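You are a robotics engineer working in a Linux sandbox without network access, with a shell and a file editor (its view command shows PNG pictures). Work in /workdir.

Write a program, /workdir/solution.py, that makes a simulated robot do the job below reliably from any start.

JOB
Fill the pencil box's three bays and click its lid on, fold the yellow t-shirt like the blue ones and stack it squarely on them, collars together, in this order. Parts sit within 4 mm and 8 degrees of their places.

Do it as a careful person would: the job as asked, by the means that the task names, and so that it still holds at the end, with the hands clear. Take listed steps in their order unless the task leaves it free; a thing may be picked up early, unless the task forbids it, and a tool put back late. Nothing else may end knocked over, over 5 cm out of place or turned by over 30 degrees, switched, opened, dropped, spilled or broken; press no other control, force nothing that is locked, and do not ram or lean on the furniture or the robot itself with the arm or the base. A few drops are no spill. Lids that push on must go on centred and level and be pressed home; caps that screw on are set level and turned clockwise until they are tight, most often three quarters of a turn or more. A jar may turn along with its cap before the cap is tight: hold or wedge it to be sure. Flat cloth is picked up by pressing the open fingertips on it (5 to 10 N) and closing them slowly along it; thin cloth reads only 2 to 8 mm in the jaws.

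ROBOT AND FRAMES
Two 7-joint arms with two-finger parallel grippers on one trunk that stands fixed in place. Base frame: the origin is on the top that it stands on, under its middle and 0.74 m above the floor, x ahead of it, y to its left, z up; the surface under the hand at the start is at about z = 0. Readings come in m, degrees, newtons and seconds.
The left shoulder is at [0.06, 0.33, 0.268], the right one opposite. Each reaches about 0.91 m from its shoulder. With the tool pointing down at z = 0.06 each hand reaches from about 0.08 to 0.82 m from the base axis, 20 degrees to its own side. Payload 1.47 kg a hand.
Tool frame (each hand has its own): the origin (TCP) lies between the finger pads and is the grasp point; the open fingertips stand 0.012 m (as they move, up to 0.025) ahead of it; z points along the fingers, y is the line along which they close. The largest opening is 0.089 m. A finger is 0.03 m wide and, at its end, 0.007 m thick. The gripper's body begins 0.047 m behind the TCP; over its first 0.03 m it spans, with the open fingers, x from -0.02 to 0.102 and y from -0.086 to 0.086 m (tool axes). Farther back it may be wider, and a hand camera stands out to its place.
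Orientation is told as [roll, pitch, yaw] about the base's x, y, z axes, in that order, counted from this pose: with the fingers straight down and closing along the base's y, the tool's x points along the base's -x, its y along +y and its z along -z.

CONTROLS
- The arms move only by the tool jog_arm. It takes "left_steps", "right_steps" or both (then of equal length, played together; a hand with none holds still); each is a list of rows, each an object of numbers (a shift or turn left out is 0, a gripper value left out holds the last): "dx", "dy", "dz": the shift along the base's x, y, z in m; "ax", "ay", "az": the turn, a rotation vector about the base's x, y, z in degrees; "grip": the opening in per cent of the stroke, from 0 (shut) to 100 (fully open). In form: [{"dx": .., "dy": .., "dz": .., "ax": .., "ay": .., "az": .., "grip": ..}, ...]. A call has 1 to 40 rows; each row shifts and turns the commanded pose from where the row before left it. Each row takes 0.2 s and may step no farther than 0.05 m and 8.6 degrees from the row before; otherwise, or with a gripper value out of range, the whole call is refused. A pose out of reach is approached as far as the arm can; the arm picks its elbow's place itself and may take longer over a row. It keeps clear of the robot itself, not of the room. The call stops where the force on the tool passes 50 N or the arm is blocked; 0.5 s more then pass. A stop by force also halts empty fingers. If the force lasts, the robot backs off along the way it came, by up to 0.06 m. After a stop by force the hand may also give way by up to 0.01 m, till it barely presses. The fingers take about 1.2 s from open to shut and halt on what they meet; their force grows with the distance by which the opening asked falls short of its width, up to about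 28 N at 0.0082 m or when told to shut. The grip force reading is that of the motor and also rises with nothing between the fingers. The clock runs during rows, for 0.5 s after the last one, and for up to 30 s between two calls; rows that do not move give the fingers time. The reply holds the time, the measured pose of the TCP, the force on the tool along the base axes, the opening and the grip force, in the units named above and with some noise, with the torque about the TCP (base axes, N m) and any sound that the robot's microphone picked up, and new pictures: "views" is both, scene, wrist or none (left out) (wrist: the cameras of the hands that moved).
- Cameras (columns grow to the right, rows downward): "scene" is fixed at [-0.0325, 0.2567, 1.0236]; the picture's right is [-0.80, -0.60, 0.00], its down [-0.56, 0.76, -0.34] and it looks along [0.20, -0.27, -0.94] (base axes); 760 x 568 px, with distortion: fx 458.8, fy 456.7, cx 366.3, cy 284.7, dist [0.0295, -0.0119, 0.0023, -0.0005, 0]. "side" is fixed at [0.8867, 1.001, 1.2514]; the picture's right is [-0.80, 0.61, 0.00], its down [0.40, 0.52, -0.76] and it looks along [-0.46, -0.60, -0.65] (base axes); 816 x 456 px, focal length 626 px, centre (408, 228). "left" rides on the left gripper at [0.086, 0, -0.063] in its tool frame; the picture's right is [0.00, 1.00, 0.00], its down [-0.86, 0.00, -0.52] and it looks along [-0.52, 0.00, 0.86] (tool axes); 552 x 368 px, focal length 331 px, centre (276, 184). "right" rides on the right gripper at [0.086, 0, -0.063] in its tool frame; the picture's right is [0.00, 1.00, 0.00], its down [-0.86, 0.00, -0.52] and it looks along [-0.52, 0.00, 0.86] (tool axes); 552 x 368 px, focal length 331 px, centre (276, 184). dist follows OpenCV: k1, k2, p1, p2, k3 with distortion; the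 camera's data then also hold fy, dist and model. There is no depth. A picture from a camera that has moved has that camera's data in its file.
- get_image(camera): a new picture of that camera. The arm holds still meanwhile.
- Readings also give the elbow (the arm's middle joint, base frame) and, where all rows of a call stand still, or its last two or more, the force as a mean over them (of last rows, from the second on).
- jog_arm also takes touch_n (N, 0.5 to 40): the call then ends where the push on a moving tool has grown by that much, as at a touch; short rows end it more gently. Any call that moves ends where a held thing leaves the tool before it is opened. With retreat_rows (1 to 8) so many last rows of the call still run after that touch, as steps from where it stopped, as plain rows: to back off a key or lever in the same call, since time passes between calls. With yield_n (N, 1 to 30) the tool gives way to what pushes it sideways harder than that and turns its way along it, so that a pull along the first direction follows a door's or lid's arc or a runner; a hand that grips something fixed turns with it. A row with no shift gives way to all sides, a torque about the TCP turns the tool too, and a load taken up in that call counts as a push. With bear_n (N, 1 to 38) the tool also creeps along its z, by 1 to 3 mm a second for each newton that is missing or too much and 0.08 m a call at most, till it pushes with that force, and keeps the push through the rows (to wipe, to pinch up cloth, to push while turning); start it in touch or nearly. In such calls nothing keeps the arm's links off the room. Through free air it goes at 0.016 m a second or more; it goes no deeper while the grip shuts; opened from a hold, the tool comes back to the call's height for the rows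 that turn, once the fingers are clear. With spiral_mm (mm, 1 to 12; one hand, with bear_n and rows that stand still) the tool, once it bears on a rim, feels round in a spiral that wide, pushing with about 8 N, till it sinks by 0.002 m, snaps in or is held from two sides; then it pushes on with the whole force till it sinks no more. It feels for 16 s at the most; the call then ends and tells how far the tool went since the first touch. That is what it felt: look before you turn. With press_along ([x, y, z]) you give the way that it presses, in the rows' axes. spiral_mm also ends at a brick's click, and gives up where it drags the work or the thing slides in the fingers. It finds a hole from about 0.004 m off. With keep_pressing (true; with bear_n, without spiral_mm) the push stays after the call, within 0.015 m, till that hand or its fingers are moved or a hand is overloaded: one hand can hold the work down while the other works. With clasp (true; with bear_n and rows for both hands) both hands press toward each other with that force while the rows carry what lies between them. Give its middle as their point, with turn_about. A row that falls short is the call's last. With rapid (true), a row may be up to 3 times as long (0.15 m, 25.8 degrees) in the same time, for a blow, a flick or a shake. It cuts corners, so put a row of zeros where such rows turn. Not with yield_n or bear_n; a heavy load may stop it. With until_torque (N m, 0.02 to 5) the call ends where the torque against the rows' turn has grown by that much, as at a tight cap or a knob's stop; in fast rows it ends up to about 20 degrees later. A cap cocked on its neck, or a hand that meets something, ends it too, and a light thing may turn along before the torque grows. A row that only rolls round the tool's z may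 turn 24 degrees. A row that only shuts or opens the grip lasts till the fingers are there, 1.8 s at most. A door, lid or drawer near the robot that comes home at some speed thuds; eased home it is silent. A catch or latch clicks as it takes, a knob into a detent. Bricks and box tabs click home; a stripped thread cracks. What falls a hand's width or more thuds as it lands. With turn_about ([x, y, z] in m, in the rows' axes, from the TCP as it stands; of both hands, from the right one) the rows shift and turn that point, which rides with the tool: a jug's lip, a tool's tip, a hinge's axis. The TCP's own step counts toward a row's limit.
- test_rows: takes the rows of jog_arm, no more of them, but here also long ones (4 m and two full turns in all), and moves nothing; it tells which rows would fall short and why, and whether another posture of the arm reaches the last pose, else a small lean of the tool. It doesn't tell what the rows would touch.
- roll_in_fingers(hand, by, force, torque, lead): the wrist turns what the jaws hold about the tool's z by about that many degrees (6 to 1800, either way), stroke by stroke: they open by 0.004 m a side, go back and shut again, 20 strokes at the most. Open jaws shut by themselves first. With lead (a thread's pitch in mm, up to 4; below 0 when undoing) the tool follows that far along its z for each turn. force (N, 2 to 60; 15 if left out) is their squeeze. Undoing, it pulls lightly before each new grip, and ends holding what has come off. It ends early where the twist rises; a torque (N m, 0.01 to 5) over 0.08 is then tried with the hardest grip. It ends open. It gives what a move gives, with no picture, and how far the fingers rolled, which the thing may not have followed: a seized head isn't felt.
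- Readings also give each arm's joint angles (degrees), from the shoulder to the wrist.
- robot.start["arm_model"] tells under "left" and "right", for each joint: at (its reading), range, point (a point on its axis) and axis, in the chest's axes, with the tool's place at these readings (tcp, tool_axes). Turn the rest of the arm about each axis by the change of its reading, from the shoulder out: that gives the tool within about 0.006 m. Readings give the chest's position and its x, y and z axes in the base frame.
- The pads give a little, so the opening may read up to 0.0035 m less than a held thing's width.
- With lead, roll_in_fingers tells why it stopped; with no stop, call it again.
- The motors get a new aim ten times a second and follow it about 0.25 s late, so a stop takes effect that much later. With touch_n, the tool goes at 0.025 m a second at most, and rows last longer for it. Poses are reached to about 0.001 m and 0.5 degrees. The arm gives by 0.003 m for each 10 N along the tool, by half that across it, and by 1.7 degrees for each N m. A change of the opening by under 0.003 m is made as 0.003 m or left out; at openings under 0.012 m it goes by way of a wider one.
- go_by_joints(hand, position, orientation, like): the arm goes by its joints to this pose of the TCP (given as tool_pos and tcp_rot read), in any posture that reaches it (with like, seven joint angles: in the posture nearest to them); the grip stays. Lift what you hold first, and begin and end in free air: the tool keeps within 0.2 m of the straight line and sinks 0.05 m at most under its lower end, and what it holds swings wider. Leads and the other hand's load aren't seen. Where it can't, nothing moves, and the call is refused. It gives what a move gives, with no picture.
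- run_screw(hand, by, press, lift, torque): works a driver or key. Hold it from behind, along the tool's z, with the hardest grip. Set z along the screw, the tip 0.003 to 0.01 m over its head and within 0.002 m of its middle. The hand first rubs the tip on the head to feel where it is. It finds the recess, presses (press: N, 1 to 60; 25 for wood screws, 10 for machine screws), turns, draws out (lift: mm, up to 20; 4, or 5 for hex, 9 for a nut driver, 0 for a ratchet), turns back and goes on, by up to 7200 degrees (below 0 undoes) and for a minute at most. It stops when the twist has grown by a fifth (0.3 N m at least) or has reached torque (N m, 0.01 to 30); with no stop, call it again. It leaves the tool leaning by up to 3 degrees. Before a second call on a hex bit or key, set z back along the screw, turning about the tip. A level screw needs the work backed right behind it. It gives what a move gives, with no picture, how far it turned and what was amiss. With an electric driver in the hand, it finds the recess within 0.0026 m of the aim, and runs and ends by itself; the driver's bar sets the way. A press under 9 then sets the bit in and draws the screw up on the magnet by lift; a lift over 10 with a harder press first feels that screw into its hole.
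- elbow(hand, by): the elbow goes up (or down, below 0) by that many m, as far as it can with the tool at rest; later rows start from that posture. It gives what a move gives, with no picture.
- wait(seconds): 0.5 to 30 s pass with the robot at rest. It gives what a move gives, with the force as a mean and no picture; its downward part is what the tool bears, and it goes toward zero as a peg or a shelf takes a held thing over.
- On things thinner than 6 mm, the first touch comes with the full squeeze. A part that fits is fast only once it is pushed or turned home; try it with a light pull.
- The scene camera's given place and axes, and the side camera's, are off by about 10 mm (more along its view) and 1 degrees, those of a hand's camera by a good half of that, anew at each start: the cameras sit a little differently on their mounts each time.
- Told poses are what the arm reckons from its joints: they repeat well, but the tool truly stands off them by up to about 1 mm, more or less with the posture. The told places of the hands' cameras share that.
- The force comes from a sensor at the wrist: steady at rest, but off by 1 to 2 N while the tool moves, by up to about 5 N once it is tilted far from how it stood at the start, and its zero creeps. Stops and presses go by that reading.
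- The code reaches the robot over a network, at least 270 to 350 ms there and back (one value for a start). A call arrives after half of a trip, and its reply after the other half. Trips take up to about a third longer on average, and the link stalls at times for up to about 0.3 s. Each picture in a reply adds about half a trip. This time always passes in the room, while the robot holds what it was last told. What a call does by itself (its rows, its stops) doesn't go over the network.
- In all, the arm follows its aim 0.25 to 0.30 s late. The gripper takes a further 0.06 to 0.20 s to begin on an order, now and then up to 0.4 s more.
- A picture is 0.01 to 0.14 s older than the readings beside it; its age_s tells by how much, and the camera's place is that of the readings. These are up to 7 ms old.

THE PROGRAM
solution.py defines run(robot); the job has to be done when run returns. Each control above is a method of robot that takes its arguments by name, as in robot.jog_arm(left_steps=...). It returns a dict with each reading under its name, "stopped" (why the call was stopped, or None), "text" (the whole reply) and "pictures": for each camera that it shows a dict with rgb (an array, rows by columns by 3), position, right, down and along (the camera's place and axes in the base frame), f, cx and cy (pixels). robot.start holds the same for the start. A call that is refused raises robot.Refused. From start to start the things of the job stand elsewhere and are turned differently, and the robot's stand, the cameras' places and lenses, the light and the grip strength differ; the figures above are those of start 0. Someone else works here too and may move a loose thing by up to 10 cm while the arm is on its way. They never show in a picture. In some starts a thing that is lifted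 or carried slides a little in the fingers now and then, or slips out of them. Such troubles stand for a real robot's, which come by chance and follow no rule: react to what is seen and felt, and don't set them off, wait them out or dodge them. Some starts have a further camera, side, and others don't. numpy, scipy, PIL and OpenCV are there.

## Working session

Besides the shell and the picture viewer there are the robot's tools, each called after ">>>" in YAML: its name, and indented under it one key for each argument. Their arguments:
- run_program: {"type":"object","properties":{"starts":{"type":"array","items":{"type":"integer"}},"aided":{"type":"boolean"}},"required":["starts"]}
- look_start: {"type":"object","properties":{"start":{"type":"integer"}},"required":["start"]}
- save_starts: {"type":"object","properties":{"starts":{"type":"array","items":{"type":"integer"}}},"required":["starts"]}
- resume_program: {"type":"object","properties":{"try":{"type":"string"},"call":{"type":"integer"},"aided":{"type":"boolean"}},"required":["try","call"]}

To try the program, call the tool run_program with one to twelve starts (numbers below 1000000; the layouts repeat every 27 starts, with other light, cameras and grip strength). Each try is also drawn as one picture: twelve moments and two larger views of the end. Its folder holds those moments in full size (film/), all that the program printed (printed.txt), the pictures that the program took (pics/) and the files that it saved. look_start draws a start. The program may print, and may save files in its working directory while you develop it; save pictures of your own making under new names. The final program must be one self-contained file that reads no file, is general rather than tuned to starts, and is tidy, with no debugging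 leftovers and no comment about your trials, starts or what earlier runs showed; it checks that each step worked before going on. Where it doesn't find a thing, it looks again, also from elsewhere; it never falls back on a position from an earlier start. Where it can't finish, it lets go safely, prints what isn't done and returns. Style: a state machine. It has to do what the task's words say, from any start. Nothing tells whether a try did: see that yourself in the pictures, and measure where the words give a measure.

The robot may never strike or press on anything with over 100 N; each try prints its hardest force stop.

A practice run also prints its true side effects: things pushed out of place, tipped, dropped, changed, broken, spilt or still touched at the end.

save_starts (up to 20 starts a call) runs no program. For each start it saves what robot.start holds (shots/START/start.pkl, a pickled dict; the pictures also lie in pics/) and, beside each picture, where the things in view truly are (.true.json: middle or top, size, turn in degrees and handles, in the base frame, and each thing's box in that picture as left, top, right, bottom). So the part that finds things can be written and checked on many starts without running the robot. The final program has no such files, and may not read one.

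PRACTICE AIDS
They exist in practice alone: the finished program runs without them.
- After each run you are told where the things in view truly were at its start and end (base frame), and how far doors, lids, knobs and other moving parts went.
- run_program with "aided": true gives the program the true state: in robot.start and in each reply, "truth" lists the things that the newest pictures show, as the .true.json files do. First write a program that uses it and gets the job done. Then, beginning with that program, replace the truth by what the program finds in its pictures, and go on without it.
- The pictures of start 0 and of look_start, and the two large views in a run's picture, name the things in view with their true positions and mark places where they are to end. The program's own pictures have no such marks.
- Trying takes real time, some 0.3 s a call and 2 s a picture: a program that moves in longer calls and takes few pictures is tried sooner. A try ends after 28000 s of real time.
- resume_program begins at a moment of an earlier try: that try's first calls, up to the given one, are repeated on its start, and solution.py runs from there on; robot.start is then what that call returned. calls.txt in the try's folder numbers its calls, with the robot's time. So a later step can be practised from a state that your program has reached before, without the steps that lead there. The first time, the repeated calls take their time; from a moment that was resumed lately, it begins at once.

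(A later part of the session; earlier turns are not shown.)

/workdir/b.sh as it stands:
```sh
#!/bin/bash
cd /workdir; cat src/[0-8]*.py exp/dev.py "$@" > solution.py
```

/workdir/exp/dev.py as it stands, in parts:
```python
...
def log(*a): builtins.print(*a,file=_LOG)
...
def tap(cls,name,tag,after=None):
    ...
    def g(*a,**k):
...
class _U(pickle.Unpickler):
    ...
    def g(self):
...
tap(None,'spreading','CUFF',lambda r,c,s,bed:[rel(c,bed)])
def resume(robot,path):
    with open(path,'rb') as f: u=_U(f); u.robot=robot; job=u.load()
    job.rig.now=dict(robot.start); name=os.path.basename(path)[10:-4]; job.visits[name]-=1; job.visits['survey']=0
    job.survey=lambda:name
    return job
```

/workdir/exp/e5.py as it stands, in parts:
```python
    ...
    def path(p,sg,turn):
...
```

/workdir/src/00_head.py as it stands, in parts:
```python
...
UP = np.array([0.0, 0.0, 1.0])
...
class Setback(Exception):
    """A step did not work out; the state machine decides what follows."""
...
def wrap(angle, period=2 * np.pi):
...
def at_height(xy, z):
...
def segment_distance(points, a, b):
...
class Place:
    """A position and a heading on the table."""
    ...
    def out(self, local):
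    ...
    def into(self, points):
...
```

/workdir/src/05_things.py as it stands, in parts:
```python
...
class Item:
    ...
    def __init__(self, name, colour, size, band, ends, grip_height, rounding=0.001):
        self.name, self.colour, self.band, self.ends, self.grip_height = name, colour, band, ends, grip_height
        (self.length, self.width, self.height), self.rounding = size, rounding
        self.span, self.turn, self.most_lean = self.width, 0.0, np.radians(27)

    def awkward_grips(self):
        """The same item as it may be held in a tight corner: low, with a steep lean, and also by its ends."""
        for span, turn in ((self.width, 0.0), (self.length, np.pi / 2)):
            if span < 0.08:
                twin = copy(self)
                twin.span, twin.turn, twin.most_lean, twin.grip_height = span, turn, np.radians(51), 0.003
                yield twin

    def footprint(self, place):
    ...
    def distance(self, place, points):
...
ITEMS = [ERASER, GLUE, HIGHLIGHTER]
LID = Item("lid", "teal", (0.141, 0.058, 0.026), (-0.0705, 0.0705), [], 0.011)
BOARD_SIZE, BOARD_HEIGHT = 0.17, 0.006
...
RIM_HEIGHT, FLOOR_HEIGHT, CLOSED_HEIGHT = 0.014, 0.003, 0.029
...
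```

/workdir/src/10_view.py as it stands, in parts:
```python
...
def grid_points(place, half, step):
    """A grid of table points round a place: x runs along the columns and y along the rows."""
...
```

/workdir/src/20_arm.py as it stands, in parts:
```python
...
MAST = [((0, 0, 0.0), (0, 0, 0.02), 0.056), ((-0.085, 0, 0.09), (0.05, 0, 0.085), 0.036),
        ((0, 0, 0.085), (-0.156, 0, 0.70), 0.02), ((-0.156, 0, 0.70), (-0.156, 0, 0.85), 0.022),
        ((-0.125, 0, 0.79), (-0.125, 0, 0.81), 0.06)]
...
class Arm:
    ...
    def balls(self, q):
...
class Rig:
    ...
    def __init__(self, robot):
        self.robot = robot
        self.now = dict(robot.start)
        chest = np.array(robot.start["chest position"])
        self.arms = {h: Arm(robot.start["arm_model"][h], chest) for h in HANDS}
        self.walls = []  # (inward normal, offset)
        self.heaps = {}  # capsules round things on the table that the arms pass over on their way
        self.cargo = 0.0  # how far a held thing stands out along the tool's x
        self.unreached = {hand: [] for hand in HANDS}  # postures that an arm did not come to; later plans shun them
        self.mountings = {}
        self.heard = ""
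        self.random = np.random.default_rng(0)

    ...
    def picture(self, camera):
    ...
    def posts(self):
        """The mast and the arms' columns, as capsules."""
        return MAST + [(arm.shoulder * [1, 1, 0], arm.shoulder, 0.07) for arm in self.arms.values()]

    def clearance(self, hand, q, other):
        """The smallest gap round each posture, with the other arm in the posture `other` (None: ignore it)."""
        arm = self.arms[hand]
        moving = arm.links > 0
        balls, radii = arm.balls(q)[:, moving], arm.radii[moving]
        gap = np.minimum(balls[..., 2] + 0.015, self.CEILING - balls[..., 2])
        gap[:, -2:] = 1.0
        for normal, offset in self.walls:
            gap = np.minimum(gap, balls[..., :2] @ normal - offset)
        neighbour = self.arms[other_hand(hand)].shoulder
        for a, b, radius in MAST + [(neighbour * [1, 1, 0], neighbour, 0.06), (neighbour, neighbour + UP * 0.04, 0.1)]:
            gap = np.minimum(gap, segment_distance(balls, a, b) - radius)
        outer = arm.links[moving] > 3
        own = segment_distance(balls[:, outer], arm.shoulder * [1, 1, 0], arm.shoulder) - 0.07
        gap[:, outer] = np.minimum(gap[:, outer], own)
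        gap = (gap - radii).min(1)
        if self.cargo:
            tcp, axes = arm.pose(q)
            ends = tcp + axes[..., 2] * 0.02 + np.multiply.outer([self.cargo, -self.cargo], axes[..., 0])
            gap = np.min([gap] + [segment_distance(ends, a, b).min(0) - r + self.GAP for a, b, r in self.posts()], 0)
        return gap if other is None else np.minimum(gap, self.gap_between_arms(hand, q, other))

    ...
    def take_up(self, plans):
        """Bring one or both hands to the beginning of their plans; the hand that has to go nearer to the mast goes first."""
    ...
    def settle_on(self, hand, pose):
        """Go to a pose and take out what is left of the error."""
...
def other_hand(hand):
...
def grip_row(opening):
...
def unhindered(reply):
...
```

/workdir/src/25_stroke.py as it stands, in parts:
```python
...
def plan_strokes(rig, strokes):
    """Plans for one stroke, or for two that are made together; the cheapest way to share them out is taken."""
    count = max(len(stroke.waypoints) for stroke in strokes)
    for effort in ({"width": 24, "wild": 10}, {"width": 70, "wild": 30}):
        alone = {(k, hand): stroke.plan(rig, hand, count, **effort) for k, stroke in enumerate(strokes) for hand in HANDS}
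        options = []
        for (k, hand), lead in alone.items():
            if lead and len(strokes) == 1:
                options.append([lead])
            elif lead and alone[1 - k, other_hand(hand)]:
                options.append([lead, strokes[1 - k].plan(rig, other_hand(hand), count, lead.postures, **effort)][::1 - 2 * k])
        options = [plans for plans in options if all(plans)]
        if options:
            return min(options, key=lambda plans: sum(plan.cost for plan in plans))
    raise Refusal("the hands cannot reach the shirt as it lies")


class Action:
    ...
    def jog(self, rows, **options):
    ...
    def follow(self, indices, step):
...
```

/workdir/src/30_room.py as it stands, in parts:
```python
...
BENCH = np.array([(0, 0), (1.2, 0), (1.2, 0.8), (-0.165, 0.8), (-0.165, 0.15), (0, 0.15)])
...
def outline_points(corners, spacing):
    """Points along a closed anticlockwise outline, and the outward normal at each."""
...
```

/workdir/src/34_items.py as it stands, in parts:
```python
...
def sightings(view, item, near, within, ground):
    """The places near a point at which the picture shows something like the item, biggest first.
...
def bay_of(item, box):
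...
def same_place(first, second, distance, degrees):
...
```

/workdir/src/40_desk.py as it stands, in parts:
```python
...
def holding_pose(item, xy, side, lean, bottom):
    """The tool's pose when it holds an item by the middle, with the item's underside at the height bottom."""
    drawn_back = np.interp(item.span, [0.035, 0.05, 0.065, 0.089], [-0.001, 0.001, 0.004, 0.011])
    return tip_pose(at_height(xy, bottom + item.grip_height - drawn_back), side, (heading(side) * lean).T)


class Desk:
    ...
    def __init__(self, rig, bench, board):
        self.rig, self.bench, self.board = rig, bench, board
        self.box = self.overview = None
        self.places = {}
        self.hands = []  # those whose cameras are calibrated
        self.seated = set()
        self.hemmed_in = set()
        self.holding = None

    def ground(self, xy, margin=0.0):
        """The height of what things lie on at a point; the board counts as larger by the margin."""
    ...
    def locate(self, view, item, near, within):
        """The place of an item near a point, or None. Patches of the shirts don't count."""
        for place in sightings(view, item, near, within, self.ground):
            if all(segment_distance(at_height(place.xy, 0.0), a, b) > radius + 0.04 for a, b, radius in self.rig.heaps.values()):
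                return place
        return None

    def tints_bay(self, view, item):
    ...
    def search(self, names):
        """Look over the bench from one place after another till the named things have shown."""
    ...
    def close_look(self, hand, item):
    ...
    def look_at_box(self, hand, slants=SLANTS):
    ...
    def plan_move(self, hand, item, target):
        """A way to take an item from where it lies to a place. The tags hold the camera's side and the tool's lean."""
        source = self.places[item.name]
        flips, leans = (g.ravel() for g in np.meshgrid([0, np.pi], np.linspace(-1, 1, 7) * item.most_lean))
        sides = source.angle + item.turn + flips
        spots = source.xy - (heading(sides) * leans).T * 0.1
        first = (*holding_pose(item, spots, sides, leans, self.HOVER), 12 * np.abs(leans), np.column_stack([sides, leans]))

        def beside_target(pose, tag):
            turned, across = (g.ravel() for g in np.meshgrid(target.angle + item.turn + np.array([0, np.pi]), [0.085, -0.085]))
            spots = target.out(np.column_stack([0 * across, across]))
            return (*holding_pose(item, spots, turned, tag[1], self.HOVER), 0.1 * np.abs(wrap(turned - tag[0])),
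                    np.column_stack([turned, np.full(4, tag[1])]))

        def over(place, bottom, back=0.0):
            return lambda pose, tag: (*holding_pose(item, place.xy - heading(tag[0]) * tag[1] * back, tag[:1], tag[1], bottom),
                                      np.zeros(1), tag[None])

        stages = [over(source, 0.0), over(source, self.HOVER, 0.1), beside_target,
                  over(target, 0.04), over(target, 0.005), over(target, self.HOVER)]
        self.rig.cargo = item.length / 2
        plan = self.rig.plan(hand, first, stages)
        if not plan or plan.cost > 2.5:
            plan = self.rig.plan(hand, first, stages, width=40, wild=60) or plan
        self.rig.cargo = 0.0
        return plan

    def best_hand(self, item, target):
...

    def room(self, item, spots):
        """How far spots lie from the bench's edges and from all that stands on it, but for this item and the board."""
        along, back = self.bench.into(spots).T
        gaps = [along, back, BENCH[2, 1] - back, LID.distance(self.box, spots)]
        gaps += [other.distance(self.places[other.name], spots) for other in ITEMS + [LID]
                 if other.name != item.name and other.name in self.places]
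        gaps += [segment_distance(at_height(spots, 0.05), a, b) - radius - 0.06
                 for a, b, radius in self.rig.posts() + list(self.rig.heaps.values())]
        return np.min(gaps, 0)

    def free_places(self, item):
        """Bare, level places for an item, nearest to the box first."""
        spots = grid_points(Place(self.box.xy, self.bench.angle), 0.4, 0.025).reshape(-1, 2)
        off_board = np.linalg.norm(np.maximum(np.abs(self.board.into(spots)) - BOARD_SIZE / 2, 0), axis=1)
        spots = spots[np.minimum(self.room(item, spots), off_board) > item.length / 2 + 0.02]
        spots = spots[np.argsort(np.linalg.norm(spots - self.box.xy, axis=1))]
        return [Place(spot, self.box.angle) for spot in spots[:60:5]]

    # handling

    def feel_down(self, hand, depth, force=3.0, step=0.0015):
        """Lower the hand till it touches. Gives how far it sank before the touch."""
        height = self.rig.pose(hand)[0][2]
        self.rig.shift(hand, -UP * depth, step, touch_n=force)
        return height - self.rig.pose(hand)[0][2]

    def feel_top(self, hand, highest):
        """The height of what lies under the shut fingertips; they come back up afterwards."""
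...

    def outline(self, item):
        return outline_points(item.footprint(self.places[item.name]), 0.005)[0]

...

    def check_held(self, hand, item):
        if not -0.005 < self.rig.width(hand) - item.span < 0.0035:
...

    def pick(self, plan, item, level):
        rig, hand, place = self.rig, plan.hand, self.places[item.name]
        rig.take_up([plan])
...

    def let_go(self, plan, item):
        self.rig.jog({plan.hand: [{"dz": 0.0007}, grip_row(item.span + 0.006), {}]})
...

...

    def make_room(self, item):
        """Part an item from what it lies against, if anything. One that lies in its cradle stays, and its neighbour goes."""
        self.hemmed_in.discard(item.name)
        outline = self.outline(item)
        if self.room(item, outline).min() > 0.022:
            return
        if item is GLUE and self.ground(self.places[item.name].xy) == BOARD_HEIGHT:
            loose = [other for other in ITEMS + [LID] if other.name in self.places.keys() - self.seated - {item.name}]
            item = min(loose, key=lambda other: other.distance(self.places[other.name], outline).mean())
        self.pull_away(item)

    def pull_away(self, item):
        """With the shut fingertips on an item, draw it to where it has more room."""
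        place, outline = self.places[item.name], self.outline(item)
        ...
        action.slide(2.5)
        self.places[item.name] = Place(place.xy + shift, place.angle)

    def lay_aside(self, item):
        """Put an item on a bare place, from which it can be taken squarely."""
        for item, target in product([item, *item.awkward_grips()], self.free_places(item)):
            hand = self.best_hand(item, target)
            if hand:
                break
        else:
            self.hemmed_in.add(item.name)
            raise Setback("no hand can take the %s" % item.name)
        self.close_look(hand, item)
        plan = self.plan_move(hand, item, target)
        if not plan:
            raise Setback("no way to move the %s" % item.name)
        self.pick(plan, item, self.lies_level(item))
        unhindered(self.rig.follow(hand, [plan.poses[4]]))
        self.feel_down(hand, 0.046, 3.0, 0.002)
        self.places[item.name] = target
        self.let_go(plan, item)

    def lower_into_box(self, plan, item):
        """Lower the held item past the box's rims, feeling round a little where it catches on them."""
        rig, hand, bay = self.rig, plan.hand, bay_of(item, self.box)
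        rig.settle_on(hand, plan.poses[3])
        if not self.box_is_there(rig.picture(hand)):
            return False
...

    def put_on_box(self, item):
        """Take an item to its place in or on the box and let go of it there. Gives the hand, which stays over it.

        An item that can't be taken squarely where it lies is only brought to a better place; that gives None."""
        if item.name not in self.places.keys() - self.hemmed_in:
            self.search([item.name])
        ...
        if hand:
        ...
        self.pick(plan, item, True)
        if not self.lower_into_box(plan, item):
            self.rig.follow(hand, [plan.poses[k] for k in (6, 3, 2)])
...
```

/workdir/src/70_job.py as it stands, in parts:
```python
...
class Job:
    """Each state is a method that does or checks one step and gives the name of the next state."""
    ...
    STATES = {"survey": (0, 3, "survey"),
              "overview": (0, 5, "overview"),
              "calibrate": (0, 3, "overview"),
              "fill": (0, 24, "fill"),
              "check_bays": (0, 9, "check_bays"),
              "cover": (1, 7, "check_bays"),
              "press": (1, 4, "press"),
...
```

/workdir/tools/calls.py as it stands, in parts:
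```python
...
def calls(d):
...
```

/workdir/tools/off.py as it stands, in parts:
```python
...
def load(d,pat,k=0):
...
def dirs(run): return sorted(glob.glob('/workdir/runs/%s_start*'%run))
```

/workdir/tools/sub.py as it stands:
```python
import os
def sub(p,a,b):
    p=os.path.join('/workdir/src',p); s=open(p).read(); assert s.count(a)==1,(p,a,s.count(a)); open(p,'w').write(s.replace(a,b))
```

```bash
cd /workdir && grep -l "left the tool" runs/0{1,2}*/log.txt | while read f; do n=$(grep -n "STATE find_pile" $f | head -1 | cut -d: -f1); n=${n:-100000}; head -$n $f | grep -B2 "left the tool" | cut -c1-230 | sed "s|^|$(echo $f | cut -d/ -f2) |"; done; cat tools/trace.py; cat tools/off.py
```

```text
012_start33   #131 get_image real 1.5 (230) t=None   
012_start33 AUDIT aim None new [0.5, -1.1, 0.1] old [0.2, -1.2, 0.1] new-old [0.3, 0.1, -0.0] [0.0, 0.014] [1.0, 0.0, 1.0, 1.0, 1.0, 0.0, 0.9, 1.0, 0.7, 0.1, 1.0, 0.8]
012_start33   #132 jog_arm real 2.6 (232) t=204.5 stopped in row 3 (left hand): the held thing left the tool; the commanded pose is now the  ('l', [0.3165, 0.0305, 0.0753], [-0.4, -0.2, 0.1], 0.0)  
017_start6   #42 jog_arm real 10.3 (677) t=107.8  ('l', [-0.4672, 0.2426, 0.0163], [1.4, -0.6, 12.1], 0.0895)  
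017_start6   #43 jog_arm real 27.8 (704) t=110.8  ('r', [-0.1993, 0.0094, 0.0187], [-1.4, 1.6, 2.7], 0.0888)  
017_start6   #44 jog_arm real 8.6 (713) t=112.1 stopped in row 2 (left hand): the held thing left the tool; the commanded pose is now the  ('l', [-0.4658, 0.2492, 0.0909], [0.0, 0.1, -0.3], 0.0888) ('r', [-0.2045, 0.0137, 0.0992], [0.1, 0.0,
017_start6 --
017_start6   File "solution.py", line 699, in unhindered
017_start6     raise Setback(reply["stopped"])
017_start6 <run_path>.Setback: stopped in row 2 (left hand): the held thing left the tool; the commanded pose is now the measured one
018_start0   #47 jog_arm real 8.6 (670) t=110.5  ('l', [-0.5005, 0.2853, 0.0168], [2.1, -0.3, 12.0], 0.0895)  
018_start0   #48 jog_arm real 29.2 (700) t=113.2 stopped in row 10 (left hand): the force on the tool passed its limit at 61 N (the reading ('r', [-0.285, 0.0951, 0.0337], [-16.4, 13.5, 2.0], 0.0888)  
018_start0   #49 jog_arm real 15.8 (715) t=114.7 stopped in row 3 (left hand): the held thing left the tool; the commanded pose is now the  ('l', [-0.4705, 0.238, 0.0447], [10.5, -8.5, 1.5], 0.0888) ('r', [-0.2709, 0.0825, 0.0805], [-9.9, 8.
018_start1   #45 jog_arm real 9.2 (741) t=106.0  ('l', [-0.5025, 0.2814, 0.0168], [1.0, 1.0, 7.8], 0.0899)  
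018_start1   #46 jog_arm real 28.9 (770) t=108.7  ('r', [-0.2195, 0.0359, 0.018], [-3.8, 3.1, 1.1], 0.0887)  
018_start1   #47 jog_arm real 13.0 (783) t=110.1 stopped in row 3 (left hand): the held thing left the tool; the commanded pose is now the  ('l', [-0.5042, 0.2862, 0.0883], [0.0, 0.1, 0.5], 0.0887) ('r', [-0.2205, 0.0381, 0.0937], [-0.1, -0.
018_start2   #49 jog_arm real 14.1 (722) t=102.2  ('l', [-0.4992, 0.2866, 0.017], [2.3, -0.6, 9.8], 0.0893)  
018_start2   #50 jog_arm real 19.8 (741) t=104.5  ('r', [-0.2169, 0.045, 0.0193], [0.5, 0.1, -0.5], 0.089)  
018_start2   #51 jog_arm real 6.5 (748) t=105.9 stopped in row 3 (left hand): the held thing left the tool; the commanded pose is now the  ('l', [-0.4975, 0.2901, 0.0868], [0.2, -0.3, -0.4], 0.089) ('r', [-0.2263, 0.0512, 0.0931], [0.5, 0.1,
018_start6   #66 jog_arm real 8.9 (878) t=132.4  ('l', [-0.5, 0.2861, 0.0161], [1.1, -0.6, 11.9], 0.0899)  
018_start6   #67 jog_arm real 29.7 (908) t=134.8  ('r', [-0.2169, 0.038, 0.0163], [-0.8, 0.3, 5.6], 0.0899)  
018_start6   #68 jog_arm real 9.1 (917) t=136.1 stopped in row 3 (left hand): the held thing left the tool; the commanded pose is now the  ('l', [-0.4996, 0.291, 0.0722], [0.0, -0.5, -0.5], 0.0888) ('r', [-0.22, 0.0403, 0.0785], [-0.1, 0.8, 
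018_start7   #46 jog_arm real 14.1 (766) t=101.0  ('l', [-0.507, 0.2781, 0.0163], [1.7, -0.1, 11.2], 0.0897)  
018_start7   #47 jog_arm real 22.8 (789) t=103.3  ('r', [-0.2141, 0.0396, 0.0171], [-0.2, 0.2, -0.1], 0.0889)  
018_start7   #48 jog_arm real 8.1 (797) t=104.8 stopped in row 3 (left hand): the held thing left the tool; the commanded pose is now the  ('l', [-0.5058, 0.2807, 0.0856], [-0.7, -0.2, -0.2], 0.0889) ('r', [-0.2197, 0.044, 0.0954], [-0.1, 0.
018_start8   #48 jog_arm real 13.5 (819) t=112.7  ('l', [-0.4942, 0.2884, 0.0175], [2.0, -0.8, 10.6], 0.0893)  
018_start8   #49 jog_arm real 19.4 (838) t=114.9  ('r', [-0.2352, 0.0253, 0.0159], [0.1, -0.1, 0.0], 0.0887)  
018_start8   #50 jog_arm real 7.7 (846) t=116.4 stopped in row 3 (left hand): the held thing left the tool; the commanded pose is now the  ('l', [-0.494, 0.292, 0.088], [0.0, -0.1, 0.0], 0.0887) ('r', [-0.2357, 0.0263, 0.0932], [0.1, -0.1, -
021_start6   #90 jog_arm real 10.5 (1916) t=238.5  ('l', [-0.179, 0.154, 0.0296], [-0.1, 1.9, 8.5], 0.0281) ('r', [-0.2616, 0.024, 0.0321], [0.1, 0.3, 5.8], 0.0274)  
021_start6   #91 jog_arm real 90.8 (2007) t=244.8  ('l', [-0.1783, 0.1528, 0.0302], [-0.3, -0.1, 6.9], 0.0044) ('r', [-0.2622, 0.0246, 0.0315], [-0.9, 1.2, 6.8], 0.0015)  
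021_start6   #92 jog_arm real 22.8 (2030) t=246.5 stopped in row 4 (right hand): the held thing left the tool; the commanded pose is now the ('l', [-0.1796, 0.1591, 0.1394], [-0.7, 0.3, 0.1], 0.003) ('r', [-0.2681, 0.0245, 0.1383], [0.0, 0.6
021_start6 SETBACK stopped in row 4 (right hand): the held thing left the tool; the commanded pose is now the measured one
021_start6 --
021_start6   File "solution.py", line 719, in unhindered
021_start6     raise Setback(reply["stopped"])
021_start6 <run_path>.Setback: stopped in row 4 (right hand): the held thing left the tool; the commanded pose is now the measured one
022_start11   #50 jog_arm real 2.8 (124) t=82.8  ('r', [0.225, 0.051, 0.0347], [0.0, -1.3, 3.1], 0.0179)
022_start11   #51 jog_arm real 2.7 (126) t=84.5  ('r', [0.2258, 0.05, 0.1081], [0.2, -0.3, -0.3], 0.0179)
022_start11   #52 jog_arm real 3.9 (130) t=86.4 stopped in row 5 (right hand): the held thing left the tool; the commanded pose is now the ('r', [0.3242, -0.0546, 0.1092], [0.0, -0.5, 0.0], 0.0016)
022_start11 SETBACK fill stopped in row 5 (right hand): the held thing left the tool; the commanded pose is now the measured one
022_start11 --
022_start11   #159 jog_arm real 2.0 (333) t=245.0  ('l', [0.4453, 0.0299, 0.0343], [0.1, 0.1, 0.4], 0.0192)
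022_start11   #160 jog_arm real 3.0 (336) t=246.7  ('l', [0.4458, 0.0306, 0.109], [-0.4, 0.5, -0.8], 0.0192)
022_start11   #161 jog_arm real 2.8 (339) t=248.9 stopped in row 5 (left hand): the held thing left the tool; the commanded pose is now the  ('l', [0.3378, -0.1013, 0.1108], [-0.1, 0.2, -0.1], 0.0013)
022_start11 SETBACK fill stopped in row 5 (left hand): the held thing left the tool; the commanded pose is now the measured one
022_start11 STATE fill 6 call 161 real 339 t 248.9
022_start11   #162 go_by_joints real 1.2 (341) t=250.1 stopped (left hand): the held thing left the tool; the commanded pose is now the measured  ('l', [0.3377, -0.1013, 0.1107], [0.1, 0.2, -0.2], 0.0)
022_start11 SETBACK fill stopped (left hand): the held thing left the tool; the commanded pose is now the measured one
022_start11 --
022_start11   #249 jog_arm real 2.8 (489) t=380.4  ('l', [0.2369, -0.1736, 0.0385], [-0.1, 0.9, 0.2], 0.0579)
022_start11   #250 jog_arm real 2.9 (492) t=382.2  ('l', [0.2364, -0.1733, 0.1068], [-0.2, 0.5, -0.5], 0.0579)
022_start11   #251 jog_arm real 2.6 (494) t=384.1 stopped in row 5 (left hand): the held thing left the tool; the commanded pose is now the  ('l', [0.3486, -0.09, 0.1078], [-0.3, 1.0, -0.3], 0.0413)
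022_start11 SETBACK cover stopped in row 5 (left hand): the held thing left the tool; the commanded pose is now the measured one
024_start20   #82 jog_arm real 1.9 (174) t=137.2  ('r', [0.3888, 0.0212, 0.0345], [0.2, 0.3, 0.0], 0.018)
024_start20   #83 jog_arm real 2.6 (177) t=138.9  ('r', [0.3891, 0.0219, 0.109], [0.4, 0.5, -0.2], 0.018)
024_start20   #84 jog_arm real 4.1 (181) t=140.8 stopped in row 5 (right hand): the held thing left the tool; the commanded pose is now the ('r', [0.2191, 0.0183, 0.1084], [0.8, 0.3, -0.1], 0.0)
024_start20 SETBACK fill stopped in row 5 (right hand): the held thing left the tool; the commanded pose is now the measured one
024_start70   #173 jog_arm real 2.7 (413) t=282.0  ('l', [0.2365, -0.1748, 0.0379], [-0.3, -0.3, 0.1], 0.0659)
024_start70   #174 jog_arm real 2.6 (415) t=284.1  ('l', [0.2365, -0.1748, 0.0381], [-0.3, -0.1, 0.5], 0.0581)
024_start70   #175 jog_arm real 2.6 (418) t=286.1 stopped in row 5 (left hand): the held thing left the tool; the commanded pose is now the  ('l', [0.2356, -0.1751, 0.1007], [-0.2, -0.1, 0.0], 0.0195)
024_start70 SETBACK cover stopped in row 5 (left hand): the held thing left the tool; the commanded pose is now the measured one
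"""trace.py run start first last : calls at which things moved"""
import sys,re; sys.path.insert(0,'/workdir/tools')
from shots import *
d='/workdir/runs/%s_start%s'%tuple(sys.argv[1:3]); C=calls(d); last={}; a0,a1=map(int,sys.argv[3:5]); n=0
for l in open(d+'/log.txt'):
    m=re.match(r'  #(\d+) \w+ real',l)
    if not m:
        if a0<=n<=a1 and not l.startswith('STATE'): print(l.strip()[:100])
        continue
    n+=1; c,a,r=C[n-1]; out=[]
    for t in r.get('truth',[]):
        if 'shirt' in t['name']: continue
        p=np.array(t['centre'])
        if t['name'] in last and np.linalg.norm(p-last[t['name']])>0.0025: out.append('%s %s %d'%(t['name'].split()[-1],(p*1000).round().astype(int).tolist(),t['yaw']))
        if t['name'] not in last or np.linalg.norm(p-last[t['name']])>0.0025: last[t['name']]=p
    if a0<=n<=a1 and (out or len(sys.argv)>5): print(re.sub(r'real \S+ \S+ ','',l.strip())[:120],'|',*out)
"""Offline helpers: exec this."""
import sys,os,re,pickle,glob; sys.path.insert(0,'/workdir/tools')
os.environ['START']='0'
from shots import shots,calls,truth,start,tile,plan_view
exec(''.join(open(f).read() for f in sorted(glob.glob('/workdir/src/[0-8]*.py'))+['/workdir/exp/dev.py']))
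def load(d,pat,k=0):
    f=sorted(glob.glob(d+'/state_'+pat+'.pkl'))[k]; u=_U(open(f,'rb')); u.robot=None; return u.load()
_S={}
def pic(d,n):
    if d not in _S: _S[d]=calls(d),shots(d)
    C,S=_S[d]; return S[sum(c=='get_image' and a['camera']!='scene' for c,a,r in C[:n])-1]
def view_of(J,f,p): return View(p,J.rig.mountings['left' if 'left' in f else 'right'])
def dirs(run): return sorted(glob.glob('/workdir/runs/%s_start*'%run))
```

```bash
cd /workdir && rm -rf src_bak24 && cp -r src src_bak24 && cat > /tmp/e1.py <<'EOF'
import sys; sys.path.insert(0,'/workdir/tools')
from sub import sub
sub('05_things.py','''        self.span, self.turn, self.most_lean = self.width, 0.0, np.radians(27)

    def awkward_grips(self):
        """The same item as it may be held in a tight corner: low, with a steep lean, and also by its ends."""
        for span, turn in ((self.width, 0.0), (self.length, np.pi / 2)):
            if span < 0.08:
                twin = copy(self)
                twin.span, twin.turn, twin.most_lean, twin.grip_height = span, turn, np.radians(51), 0.003
                yield twin
''','''        self.span, self.overhang, self.along, self.turn, self.most_lean = self.width, self.length / 2, 0.0, 0.0, np.radians(27)
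        self.grips = [self, *self.awkward_grips()]

    def awkward_grips(self):
        """The same item as it may be held in a tight corner: low and with a steep lean, also near an end or by both ends."""
        ways = [(self.width, self.length * (0.5 + abs(f)), self.length * f, 0.0) for f in (0, 0.36, -0.36)]
        for way in ways + [(self.length, self.width / 2, 0.0, np.pi / 2)] * (self.length < 0.08):
            twin = copy(self)
            twin.span, twin.overhang, twin.along, twin.turn, twin.most_lean, twin.grip_height = *way, np.radians(51), 0.003
            yield twin

    def held_at(self, place):
        """Where the hand holds the item if that lies at a place, headed along the fingers' flats."""
        return Place(place.out((self.along, 0)), place.angle + self.turn)
''')
sub('20_arm.py','''arm.shoulder, 0.07) for arm in self.arms.values()]''','''arm.shoulder, 0.06) for arm in self.arms.values()]''')
sub('20_arm.py','''        self.cargo = 0.0  # how far a held thing stands out along the tool's x
''','''        self.cargo = 0.0  # how far a held thing stands out along the tool's x; to get it, the hand may go close to a post
''')
sub('20_arm.py','''        gap = np.minimum(balls[..., 2] + 0.015, self.CEILING - balls[..., 2])
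        gap[:, -2:] = 1.0
        for normal, offset in self.walls:
            gap = np.minimum(gap, balls[..., :2] @ normal - offset)
        neighbour = self.arms[other_hand(hand)].shoulder
        for a, b, radius in MAST + [(neighbour * [1, 1, 0], neighbour, 0.06), (neighbour, neighbour + UP * 0.04, 0.1)]:
            gap = np.minimum(gap, segment_distance(balls, a, b) - radius)
        outer = arm.links[moving] > 3
        own = segment_distance(balls[:, outer], arm.shoulder * [1, 1, 0], arm.shoulder) - 0.07
        gap[:, outer] = np.minimum(gap[:, outer], own)
''','''        neighbour = self.arms[other_hand(hand)].shoulder
        posts = MAST + [(neighbour * [1, 1, 0], neighbour, 0.06), (neighbour, neighbour + UP * 0.04, 0.1)]
        gap = np.min([segment_distance(balls, a, b) - radius for a, b, radius in posts], 0)
        outer, heights = arm.links[moving] > 3, balls[..., 2]
        own = segment_distance(balls[:, outer], arm.shoulder * [1, 1, 0], arm.shoulder) - (0.056 if self.cargo else 0.07)
        gap[:, outer] = np.minimum(gap[:, outer], own)
        gap[:, -2:] += 0.02 * (heights[:, -2:] < 0.06) * bool(self.cargo)
        gap[:, :-2] = np.min([gap, heights + 0.015, self.CEILING - heights], 0)[:, :-2]
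        for normal, offset in self.walls:
            gap = np.minimum(gap, balls[..., :2] @ normal - offset)
''')
sub('25_stroke.py','"the hands cannot reach the shirt as it lies"','"the hands cannot reach the work as it lies"')
d='40_desk.py'
sub(d,'''    """The tool's pose when it holds an item by the middle, with the item's underside at the height bottom."""''','''    """The tool's pose when it holds an item at a point, with the item's underside at the height bottom."""''')
sub(d,'''        self.hemmed_in = set()
''','''        self.foiled = {}  # the grips that have failed, and where their items lay then
''')
sub(d,'''        """The place of an item near a point, or None. Patches of the shirts don't count."""
        for place in sightings(view, item, near, within, self.ground):
            if all(segment_distance(at_height(place.xy, 0.0), a, b) > radius + 0.04 for a, b, radius in self.rig.heaps.values()):
                return place
        return None
''','''        """The place of an item near a point, be it on top of another one, or None. Patches of the shirts don't count."""
        for raised in (0.0, 0.02):
            for place in sightings(view, item, near, within, lambda xy: self.ground(xy) + raised):
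                if all(segment_distance(at_height(place.xy, 0.0), a, b) > radius + 0.04 for a, b, radius in self.rig.heaps.values()):
                    return place
        return None
''')
sub(d,'''        source = self.places[item.name]
        flips, leans''','''        source = item.held_at(self.places[item.name])
        flips, leans''')
sub(d,"sides = source.angle + item.turn + flips","sides = source.angle + flips")
sub(d,'''            return (*holding_pose(item, spots, turned, tag[1], self.HOVER), 0.1 * np.abs(wrap(turned - tag[0])),
                    np.column_stack([turned, np.full(4, tag[1])]))
''','''            cost = 0.1 * np.abs(wrap(turned - tag[0])) + 3 * np.linalg.norm(spots - source.xy, axis=1)
            return *holding_pose(item, spots, turned, tag[1], self.HOVER), cost, np.column_stack([turned, np.full(4, tag[1])])
''')
sub(d,"self.rig.cargo = item.length / 2","self.rig.cargo = item.overhang")
s=open('/workdir/src/'+d).read()
a=s.index('    def room(self'); b=s.index('    # handling')
s=s[:a]+'''    def others(self, item):
        return [other for other in ITEMS + [LID] if other.name != item.name and other.name in self.places]

    def gaps(self, item, spots):
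        """How far spots lie from the box, the robot's posts and all the items but this one."""
        return np.min([LID.distance(self.box, spots)] + [other.distance(self.places[other.name], spots) for other in self.others(item)]
                      + [segment_distance(at_height(spots, 0.0), a, b) - radius for a, b, radius in self.rig.posts()], 0)

    def room(self, item, spots):
        """The same, and how far they lie from the bench's edges and from where a post or a heap hinders a hand."""
        along, back = self.bench.into(spots).T
        tall = [segment_distance(at_height(spots, 0.05), a, b) - radius - 0.07
                for a, b, radius in self.rig.posts() + list(self.rig.heaps.values())]
        return np.min([self.gaps(item, spots), along, back, BENCH[2, 1] - back] + tall, 0)

    def free_places(self, item):
        """Bare, level places for an item, nearest to the box first."""
        spots = grid_points(Place(self.box.xy, self.bench.angle), 0.4, 0.025).reshape(-1, 2)
        off_board = np.linalg.norm(np.maximum(np.abs(self.board.into(spots)) - BOARD_SIZE / 2, 0), axis=1)
        spots = spots[np.minimum(self.room(item, spots), off_board) > item.length / 2 + abs(item.along) + 0.02]
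        spots = spots[np.argsort(np.linalg.norm(spots - self.box.xy, axis=1))]
        return [Place(spot, self.box.angle) for spot in spots[:60:8]]

    def outline(self, item):
        return outline_points(item.footprint(self.places[item.name]), 0.005)[0]

    def crowding(self, item):
        """The share of the ground under the fingertips, opened for an item, that other things take up."""
        spots = list(product(np.linspace(-0.015, 0.015, 7), np.outer([1, -1], item.span / 2 + np.array([0.002, 0.006, 0.01])).ravel()))
        return (self.gaps(item, item.held_at(self.places[item.name]).out(spots)) <= 0).mean()

    def is_foiled(self, item):
        return item in self.foiled and same_place(self.foiled[item], self.places[item.name], 0.008, 10)

    def lies_handy(self, item):
        """Whether an item lies level and clear of other things."""
        middle, outline = self.ground(self.places[item.name].xy), self.outline(item)
        return max(self.ground(point, 0.003) for point in outline) == middle and self.gaps(item, outline).min() > 0 >= self.crowding(item)

'''+s[b:]
a=s.index('    def outline(self, item):',s.index('    # handling')); b=s.index('    def check_held')
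s=s[:a]+s[b:]
a=s.index('    def pick('); b=s.index('    def let_go')
s=s[:a]+'''    def hover(self, plan, item):
        """Bring the hand over an item. Till the fingers hold it, this grip counts as one that fails."""
        self.rig.take_up([plan])
        self.foiled[item] = self.places[item.name]
        self.rig.settle_on(plan.hand, plan.poses[0])

    def pick(self, plan, item, bottom, play, least_bite):
        """Take up an item whose underside is at the height bottom, and carry it to beside its target."""
        rig, hand, bite = self.rig, plan.hand, item.height - item.grip_height
        rig.grip(hand, item.span + play)
        above = plan.poses[1][0] + UP * (bottom + bite + 0.012), plan.poses[1][1]
        rig.settle_on(hand, above)
        if self.feel_down(hand, bite + 0.012, 4.0, 0.003) < least_bite + 0.012:
            raise Setback("something is in the way of the fingers at the %s" % item.name)
        self.holding = hand
        rig.jog({hand: [grip_row(item.span - 0.001), grip_row(0.0), {}]})
        self.check_held(hand, item)
        unhindered(rig.follow(hand, [above, plan.poses[2]], 0.02))
        unhindered(rig.follow(hand, [plan.poses[3]], 0.035))
        self.check_held(hand, item)
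        self.foiled.clear()

'''+s[b:]
a=s.index('    def make_room('); b=s.index('    def pull_away')
s=s[:a]+'''    def make_room(self, item):
        """Lay an item aside, or else what it lies against; on the bare table it can also be drawn away."""
        outline = self.outline(item)
        neighbours = [other for other in self.others(item)
                      if other.name not in self.seated and other.distance(self.places[other.name], outline).min() < 0.02]
        if any(self.lay_aside(thing) for thing in [item] + neighbours):
            return
        self.foiled.clear()
        if self.ground(self.places[item.name].xy):
            raise Setback("no hand can take the %s" % item.name)
        self.pull_away(item)

'''+s[b:]
a=s.index('    def lay_aside('); b=s.index('    def lower_into_box')
s=s[:a]+'''    def lay_aside(self, item):
        """Put an item on a bare place with one of the three grips that have most room. False if none of them is left to try."""
        grips = sorted(item.grips[1:], key=self.crowding)
        if sum(map(self.is_foiled, grips)) >= 3:
            return False
        for grip in grips:
            for target in [] if self.is_foiled(grip) else self.free_places(grip):
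                if hand := self.best_hand(grip, target):
                    self.foiled[grip] = self.places[item.name]
                    self.close_look(hand, grip)
                    if plan := self.plan_move(hand, grip, target):
                        self.move_by_feel(plan, grip)
                    return True
        return False

    def move_by_feel(self, plan, item):
        self.hover(plan, item)
        self.pick(plan, item, max(self.feel_top(plan.hand, item.height + 0.036) - item.height - 0.002, 0), 0.012, 0.004)
        del self.places[item.name]
        unhindered(self.rig.follow(plan.hand, [plan.poses[4]]))
        self.feel_down(plan.hand, 0.046, 3.0, 0.002)
        self.let_go(plan, item)

'''+s[b:]
a=s.index('        if item.name not in self.places.keys() - self.hemmed_in:'); b=s.index('        if not self.lower_into_box')
s=s[:a]+'''        hand = None if self.is_foiled(item) else self.best_hand(item, bay_of(item, self.box))
        if hand:
            self.foiled[item] = self.places[item.name]
            self.close_look(hand, item)
        if not hand or not self.lies_handy(item):
            return self.make_room(item)
        self.look_at_box(hand)
        plan, place = self.plan_move(hand, item, bay_of(item, self.box)), self.places[item.name]
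        if not plan:
            return self.make_room(item)
        self.hover(plan, item)
        if not same_place(self.locate(self.rig.picture(hand), item, place.xy, 0.13) or place, place, 0.006, 12):
            raise Setback("the %s is no longer where it was" % item.name)
        self.pick(plan, item, self.ground(place.xy), 0.008, item.height - item.grip_height - 0.002)
'''+s[b:]
s=s.replace('''        self.places[item.name] = Place(place.xy + shift, place.angle)
''','')
open('/workdir/src/'+d,'w').write(s)
j='70_job.py'
sub(j,'"overview": (0, 5, "overview")','"overview": (0, 24, "overview")')
sub(j,'"fill": (0, 24, "fill")','"fill": (0, 30, "overview")')
sub(j,'"check_bays": (0, 9, "check_bays")','"check_bays": (0, 12, "overview")')
sub(j,'"cover": (1, 7, "check_bays")','"cover": (1, 10, "overview")')
EOF
python3 /tmp/e1.py && sed -n '/def overview/,/def press/p' src/70_job.py; ls shots/0 shots/0/pics; python3 -c "
import json;d=json.load(open('/workdir/shots/0/pics/000_scene.true.json'));print(json.dumps(d)[:2500])"
```

```text
    def overview(self):
        """Find the school things, and once more when the hands' cameras are calibrated."""
        desk = self.desk
        desk.search(["pencil box"] + [item.name for item in ITEMS + [LID]])
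        self.refit_bench([desk.overview])
        return "fill" if len(desk.hands) == 2 or desk.hands and self.visits["calibrate"] > 1 else "calibrate"

    def calibrate(self):
        for hand in HANDS:
            if hand not in self.desk.hands:
                self.desk.calibrate(hand)
        return "overview"

    # the pencil box

    def fill(self):
        item = next((item for item in ITEMS if item.name not in self.desk.seated), None)
        if not item:
            return "check_bays"
        if hand := self.desk.put_on_box(item):
            if abs(self.desk.feel_top(hand, item.height + 0.016) - FLOOR_HEIGHT - item.height) > 0.003:
                raise Setback("the %s does not lie down in its bay" % item.name)
            self.desk.seated.add(item.name)
        return "fill"

    def check_bays(self):
        self.desk.seated -= self.desk.misplaced()
        return "cover" if len(self.desk.seated) == len(ITEMS) else "fill"

    def cover(self):
        return "press" if self.desk.put_on_box(LID) else "check_bays"

    def press(self):
shots/0:
pics
start.pkl

shots/0/pics:
000_left.json
000_left.png
000_left.true.json
000_right.json
000_right.png
000_right.true.json
000_scene.json
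000_scene.png
000_scene.true.json
000_side.json
000_side.png
000_side.true.json
{"time_s": 0.0, "things": [{"name": "pencil box", "centre": [0.347, -0.022, 0.007], "size": [0.141, 0.058, 0.014], "yaw": 134.0, "tilt": 0, "foot_top_z": [0.0, 0.014], "box": [292, 226, 320, 283]}, {"name": "flat highlighter", "centre": [0.23, -0.311, 0.008], "size": [0.124, 0.019, 0.016], "yaw": -16.0, "tilt": 0, "foot_top_z": [0.0, 0.016], "box": [396, 178, 431, 217]}, {"name": "small glue stick", "centre": [0.304, -0.155, 0.016], "size": [0.076, 0.019, 0.019], "yaw": 135.0, "tilt": 11, "foot_top_z": [0.004, 0.027], "box": [347, 208, 359, 238]}, {"name": "school eraser", "centre": [0.422, -0.204, 0.008], "size": [0.043, 0.019, 0.016], "yaw": 176.0, "tilt": 0, "foot_top_z": [0.0, 0.016], "box": [320, 178, 337, 195]}, {"name": "pencil box lid", "centre": [0.237, -0.173, 0.019], "size": [0.141, 0.058, 0.026], "yaw": 135.0, "tilt": 0, "foot_top_z": [0.006, 0.032], "box": [364, 204, 396, 262]}, {"name": "yellow t-shirt", "centre": [0.015, 0.129, 0.032], "corners": [[0.122, 0.165, 0.004], [-0.102, 0.179, 0.008], [-0.086, 0.091, 0.002], [0.135, 0.109, 0.003]], "top_z": 0.111, "own_corners": [[0.068, 0.188, 0.001], [0.022, 0.131, 0.001], [-0.089, 0.164, 0.001], [0.108, 0.113, 0.001]], "lies_open": 0.2, "neck": [-0.061, 0.086, 0.005], "box": [329, 348, 428, 442]}, {"name": "school things board", "centre": [0.272, -0.138, 0.006], "size": [0.17, 0.17, 0.011], "yaw": 135.0, "tilt": 0, "foot_top_z": [0.0, 0.011], "box": [321, 204, 398, 273]}]}
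```

```bash
cd /workdir && cat > /tmp/e2.py <<'EOF'
import sys; sys.path.insert(0,'/workdir/tools')
from sub import sub
j='70_job.py'
sub(j,'''        """Find the school things, and once more when the hands' cameras are calibrated."""
        desk = self.desk
        desk.search(["pencil box"] + [item.name for item in ITEMS + [LID]])
''','''        """Find the school things: at first, once the hands' cameras are calibrated, and whenever they may have moved."""
        desk = self.desk
        desk.search({item.name for item in ITEMS + [LID]} - desk.seated | (set() if desk.box else {"pencil box"}))
''')
sub(j,'''        if hand := self.desk.put_on_box(item):
            if abs(self.desk.feel_top(hand, item.height + 0.016) - FLOOR_HEIGHT - item.height) > 0.003:
                raise Setback("the %s does not lie down in its bay" % item.name)
            self.desk.seated.add(item.name)
        return "fill"

    def check_bays(self):
''','''        hand = self.desk.put_on_box(item)
        if not hand:
            return "overview"
        if abs(self.desk.feel_top(hand, item.height + 0.016) - FLOOR_HEIGHT - item.height) > 0.003:
            raise Setback("the %s does not lie down in its bay" % item.name)
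        self.desk.seated.add(item.name)
        return "fill"

    def check_bays(self):
        if self.desk.is_covered():
            self.desk.make_room(LID)
            return "overview"
''')
sub(j,'return "press" if self.desk.put_on_box(LID) else "check_bays"','return "press" if self.desk.put_on_box(LID) else "overview"')
sub('40_desk.py','''    def is_foiled(self''','''    def is_covered(self):
        return LID.distance(self.box, self.outline(LID)).min() < 0.003

    def is_foiled(self''')
EOF
python3 /tmp/e2.py && cat > /tmp/t1.py <<'EOF'
exec(open('/workdir/tools/off.py').read())
for run in ('023','024'):
  for d in dirs(run):
    J=load(d,'*_fill'); D=J.desk
    print(d[-10:],[(i.name[:3],D.lies_handy(i),round(float(D.gaps(i,D.outline(i)).min()),3),round(float(D.crowding(i)),2)) for i in ITEMS+[LID]])
EOF
python3 /tmp/t1.py; ls runs/024_start66 | head -30; grep -n "SETBACK\|STATE" runs/024_start66/log.txt | head -12; ls runs/024_start20 | head -20
```

```text
023_start0 [('era', True, 0.068, 0.0), ('glu', True, 0.023, 0.0), ('hig', True, 0.054, 0.0), ('lid', True, 0.023, 0.0)]
23_start10 [('era', True, 0.021, 0.0), ('glu', True, 0.018, 0.0), ('hig', True, 0.019, 0.0), ('lid', True, 0.022, 0.0)]
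23_start14 [('era', True, 0.055, 0.0), ('glu', True, 0.023, 0.0), ('hig', True, 0.03, 0.0), ('lid', True, 0.023, 0.0)]
23_start15 [('era', True, 0.092, 0.0), ('glu', True, 0.023, 0.0), ('hig', True, 0.04, 0.0), ('lid', True, 0.023, 0.0)]
23_start16 [('era', True, 0.065, 0.0), ('glu', True, 0.022, 0.0), ('hig', True, 0.032, 0.0), ('lid', True, 0.022, 0.0)]
23_start17 [('era', True, 0.068, 0.0), ('glu', True, 0.022, 0.0), ('hig', True, 0.03, 0.0), ('lid', True, 0.022, 0.0)]
023_start2 [('era', True, 0.049, 0.0), ('glu', True, 0.021, 0.0), ('hig', True, 0.031, 0.0), ('lid', True, 0.021, 0.0)]
023_start3 [('era', True, 0.072, 0.0), ('glu', True, 0.021, 0.0), ('hig', True, 0.03, 0.0), ('lid', True, 0.021, 0.0)]
023_start4 [('era', False, 0.025, 0.0), ('glu', True, 0.021, 0.0), ('hig', True, 0.026, 0.0), ('lid', True, 0.021, 0.0)]
023_start7 [('era', True, 0.037, 0.0), ('glu', True, 0.021, 0.0), ('hig', True, 0.031, 0.0), ('lid', True, 0.021, 0.0)]
023_start8 [('era', True, 0.068, 0.0), ('glu', True, 0.022, 0.0), ('hig', True, 0.031, 0.0), ('lid', True, 0.022, 0.0)]
023_start9 [('era', True, 0.043, 0.0), ('glu', True, 0.021, 0.0), ('hig', True, 0.03, 0.0), ('lid', True, 0.02, 0.0)]
24_start18 [('era', True, 0.024, 0.0), ('glu', True, 0.022, 0.0), ('hig', True, 0.024, 0.0), ('lid', True, 0.022, 0.0)]
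24_start19 [('era', True, 0.051, 0.0), ('glu', True, 0.017, 0.0), ('hig', True, 0.018, 0.0), ('lid', True, 0.021, 0.0)]
24_start20 [('era', True, 0.054, 0.0), ('glu', True, 0.021, 0.0), ('hig', True, 0.03, 0.0), ('lid', True, 0.021, 0.0)]
24_start24 [('era', True, 0.024, 0.0), ('glu', True, 0.02, 0.0), ('hig', True, 0.02, 0.0), ('lid', True, 0.021, 0.0)]
24_start25 [('era', True, 0.036, 0.0), ('glu', True, 0.022, 0.0), ('hig', True, 0.031, 0.0), ('lid', True, 0.022, 0.0)]
24_start57 [('era', True, 0.071, 0.0), ('glu', True, 0.021, 0.0), ('hig', True, 0.031, 0.0), ('lid', True, 0.021, 0.0)]
24_start62 [('era', True, 0.068, 0.0), ('glu', True, 0.019, 0.0), ('hig', True, 0.031, 0.0), ('lid', True, 0.019, 0.0)]
24_start64 [('era', True, 0.022, 0.0), ('glu', True, 0.017, 0.0), ('hig', True, 0.019, 0.0), ('lid', True, 0.02, 0.0)]
24_start65 [('era', True, 0.101, 0.0), ('glu', True, 0.022, 0.0), ('hig', True, 0.026, 0.0), ('lid', True, 0.022, 0.0)]
24_start66 [('era', True, 0.063, 0.0), ('glu', True, 0.022, 0.0), ('hig', True, 0.031, 0.0), ('lid', True, 0.022, 0.0)]
24_start67 [('era', True, 0.054, 0.0), ('glu', True, 0.021, 0.0), ('hig', True, 0.031, 0.0), ('lid', True, 0.021, 0.0)]
24_start70 [('era', True, 0.064, 0.0), ('glu', True, 0.022, 0.0), ('hig', True, 0.031, 0.0), ('lid', True, 0.022, 0.0)]
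calls.pkl
calls.txt
film
film.png
log.txt
pics
printed.txt
solution.py
state_000_survey.pkl
state_003_overview.pkl
state_009_calibrate.pkl
state_036_overview.pkl
state_040_fill.pkl
state_056_fill.pkl
state_061_fill.pkl
state_064_fill.pkl
state_067_fill.pkl
state_070_fill.pkl
state_073_fill.pkl
state_076_fill.pkl
state_079_fill.pkl
state_082_fill.pkl
state_085_fill.pkl
state_088_fill.pkl
state_091_fill.pkl
1:STATE survey 1 call 0 real 0 t 0.0
7:STATE overview 1 call 3 real 5 t 0.0
16:STATE calibrate 1 call 9 real 21 t 11.9
44:STATE overview 2 call 36 real 87 t 56.3
51:STATE fill 1 call 40 real 98 t 63.8
66:SETBACK fill the eraser is not properly in the fingers
69:STATE fill 2 call 56 real 144 t 95.6
74:SETBACK fill the eraser is no longer where it was
76:STATE fill 3 call 61 real 157 t 104.7
77:SETBACK fill no hand can take the eraser
78:STATE fill 4 call 61 real 166 t 104.7
83:SETBACK fill the hands cannot reach the shirt as it lies
calls.pkl
calls.txt
film
film.png
log.txt
pics
printed.txt
solution.py
state_000_survey.pkl
state_003_overview.pkl
state_007_calibrate.pkl
state_034_overview.pkl
state_037_fill.pkl
state_059_fill.pkl
state_064_fill.pkl
state_084_fill.pkl
state_094_fill.pkl
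state_114_fill.pkl
state_129_fill.pkl
state_147_fill.pkl
```

```bash
cd /workdir && python3 - <<'EOF'
s=open('exp/dev.py').read()
a=s.index('def resume(')
s=s[:a]+'''def resume(robot,path):
    with open(path,'rb') as f: u=_U(f); u.robot=robot; job=u.load()
    job.rig.now={}; n=int(os.path.basename(path)[6:9])
    with open(os.path.dirname(path)+'/calls.pkl','rb') as f:
        for _ in range(n-sum('was refused' in l and l.startswith('  #') and int(l.split()[0][1:])<=n for l in open(os.path.dirname(path)+'/log.txt'))): job.rig.now.update(pickle.load(f)[2])
    job.rig.now.update(robot.start); name=os.path.basename(path)[10:-4]; job.visits[name]-=1; job.visits['survey']=0
    Job.survey=lambda self:name; job.desk.foiled={}
    return job
tap(Desk,'move_by_feel','ASIDE',lambda r,d,p,g:[g,'span %.3f along %.3f'%(g.span,g.along),'lean',int(np.degrees(np.arccos(min(1,-p.poses[1][1][2,2]))))])
'''
open('exp/dev.py','w').write(s)
EOF
cat > exp/r66.py <<'EOF'
Job.find_pile=lambda self:(print('pencil box done'),'done')[1]
def run(robot):
    resume(robot,'/workdir/runs/024_start66/state_061_fill.pkl').run()
EOF
./b.sh exp/r66.py; sed -n 58,64p runs/024_start66/calls.txt | cut -c1-150
```

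```text
58 101.1 s go_by_joints
59 103.0 s jog_arm
60 103.4 s get_image
61 104.7 s jog_arm
62 116.6 s go_by_joints
63 117.7 s jog_arm
64 118.1 s get_image
```

>>> resume_program:
  try: "024_start66"
  call: 61
  aided: true

```text
start 66: the program ran to its end; ended at 601 s after 193 calls; force stops 0; side effects: none; picture: runs/025_start66/film.png
truly, at the start (base frame, m): pencil box middle [0.257, 0.474, 0.007], turned -124.0 degrees; flat highlighter middle [0.314, 0.384, 0.014], turned -140.0 degrees; small glue stick middle [0.373, 0.369, 0.016], turned -140.0 degrees; school eraser middle [0.117, 0.459, 0.008], turned -4.0 degrees; pencil box lid middle [0.385, 0.3, 0.019], turned -140.0 degrees; yellow t-shirt middle [0.143, 0.033, 0.032], its own corners (two of the hem, then the upper outer ends) [[0.103, 0.102, 0.001], [0.143, 0.041, 0.001], [0.079, -0.056, 0.001], [0.186, 0.118, 0.001]], the middle of its top edge [0.162, -0.052, 0.005], 20% lying open; school things board middle [0.353, 0.338, 0.006], turned -140.0 degrees
truly, at the end (base frame, m): pencil box middle [0.257, 0.474, 0.007], turned -124.0 degrees; flat highlighter middle [0.314, 0.384, 0.014], turned -140.0 degrees; small glue stick middle [0.373, 0.369, 0.016], turned -140.0 degrees; school eraser middle [0.079, 0.406, 0.008], turned -3.0 degrees; pencil box lid middle [0.385, 0.3, 0.019], turned -140.0 degrees; yellow t-shirt middle [0.143, 0.033, 0.032], its own corners (two of the hem, then the upper outer ends) [[0.103, 0.102, 0.001], [0.143, 0.041, 0.001], [0.079, -0.056, 0.001], [0.186, 0.118, 0.001]], the middle of its top edge [0.162, -0.052, 0.005], 20% lying open; school things board middle [0.353, 0.338, 0.006], turned -140.0 degrees
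Not done: fill the pencil box; click its lid on; fold the yellow t-shirt; stack it squarely on the blue ones (overview: the hands cannot reach the work as it lies).
```

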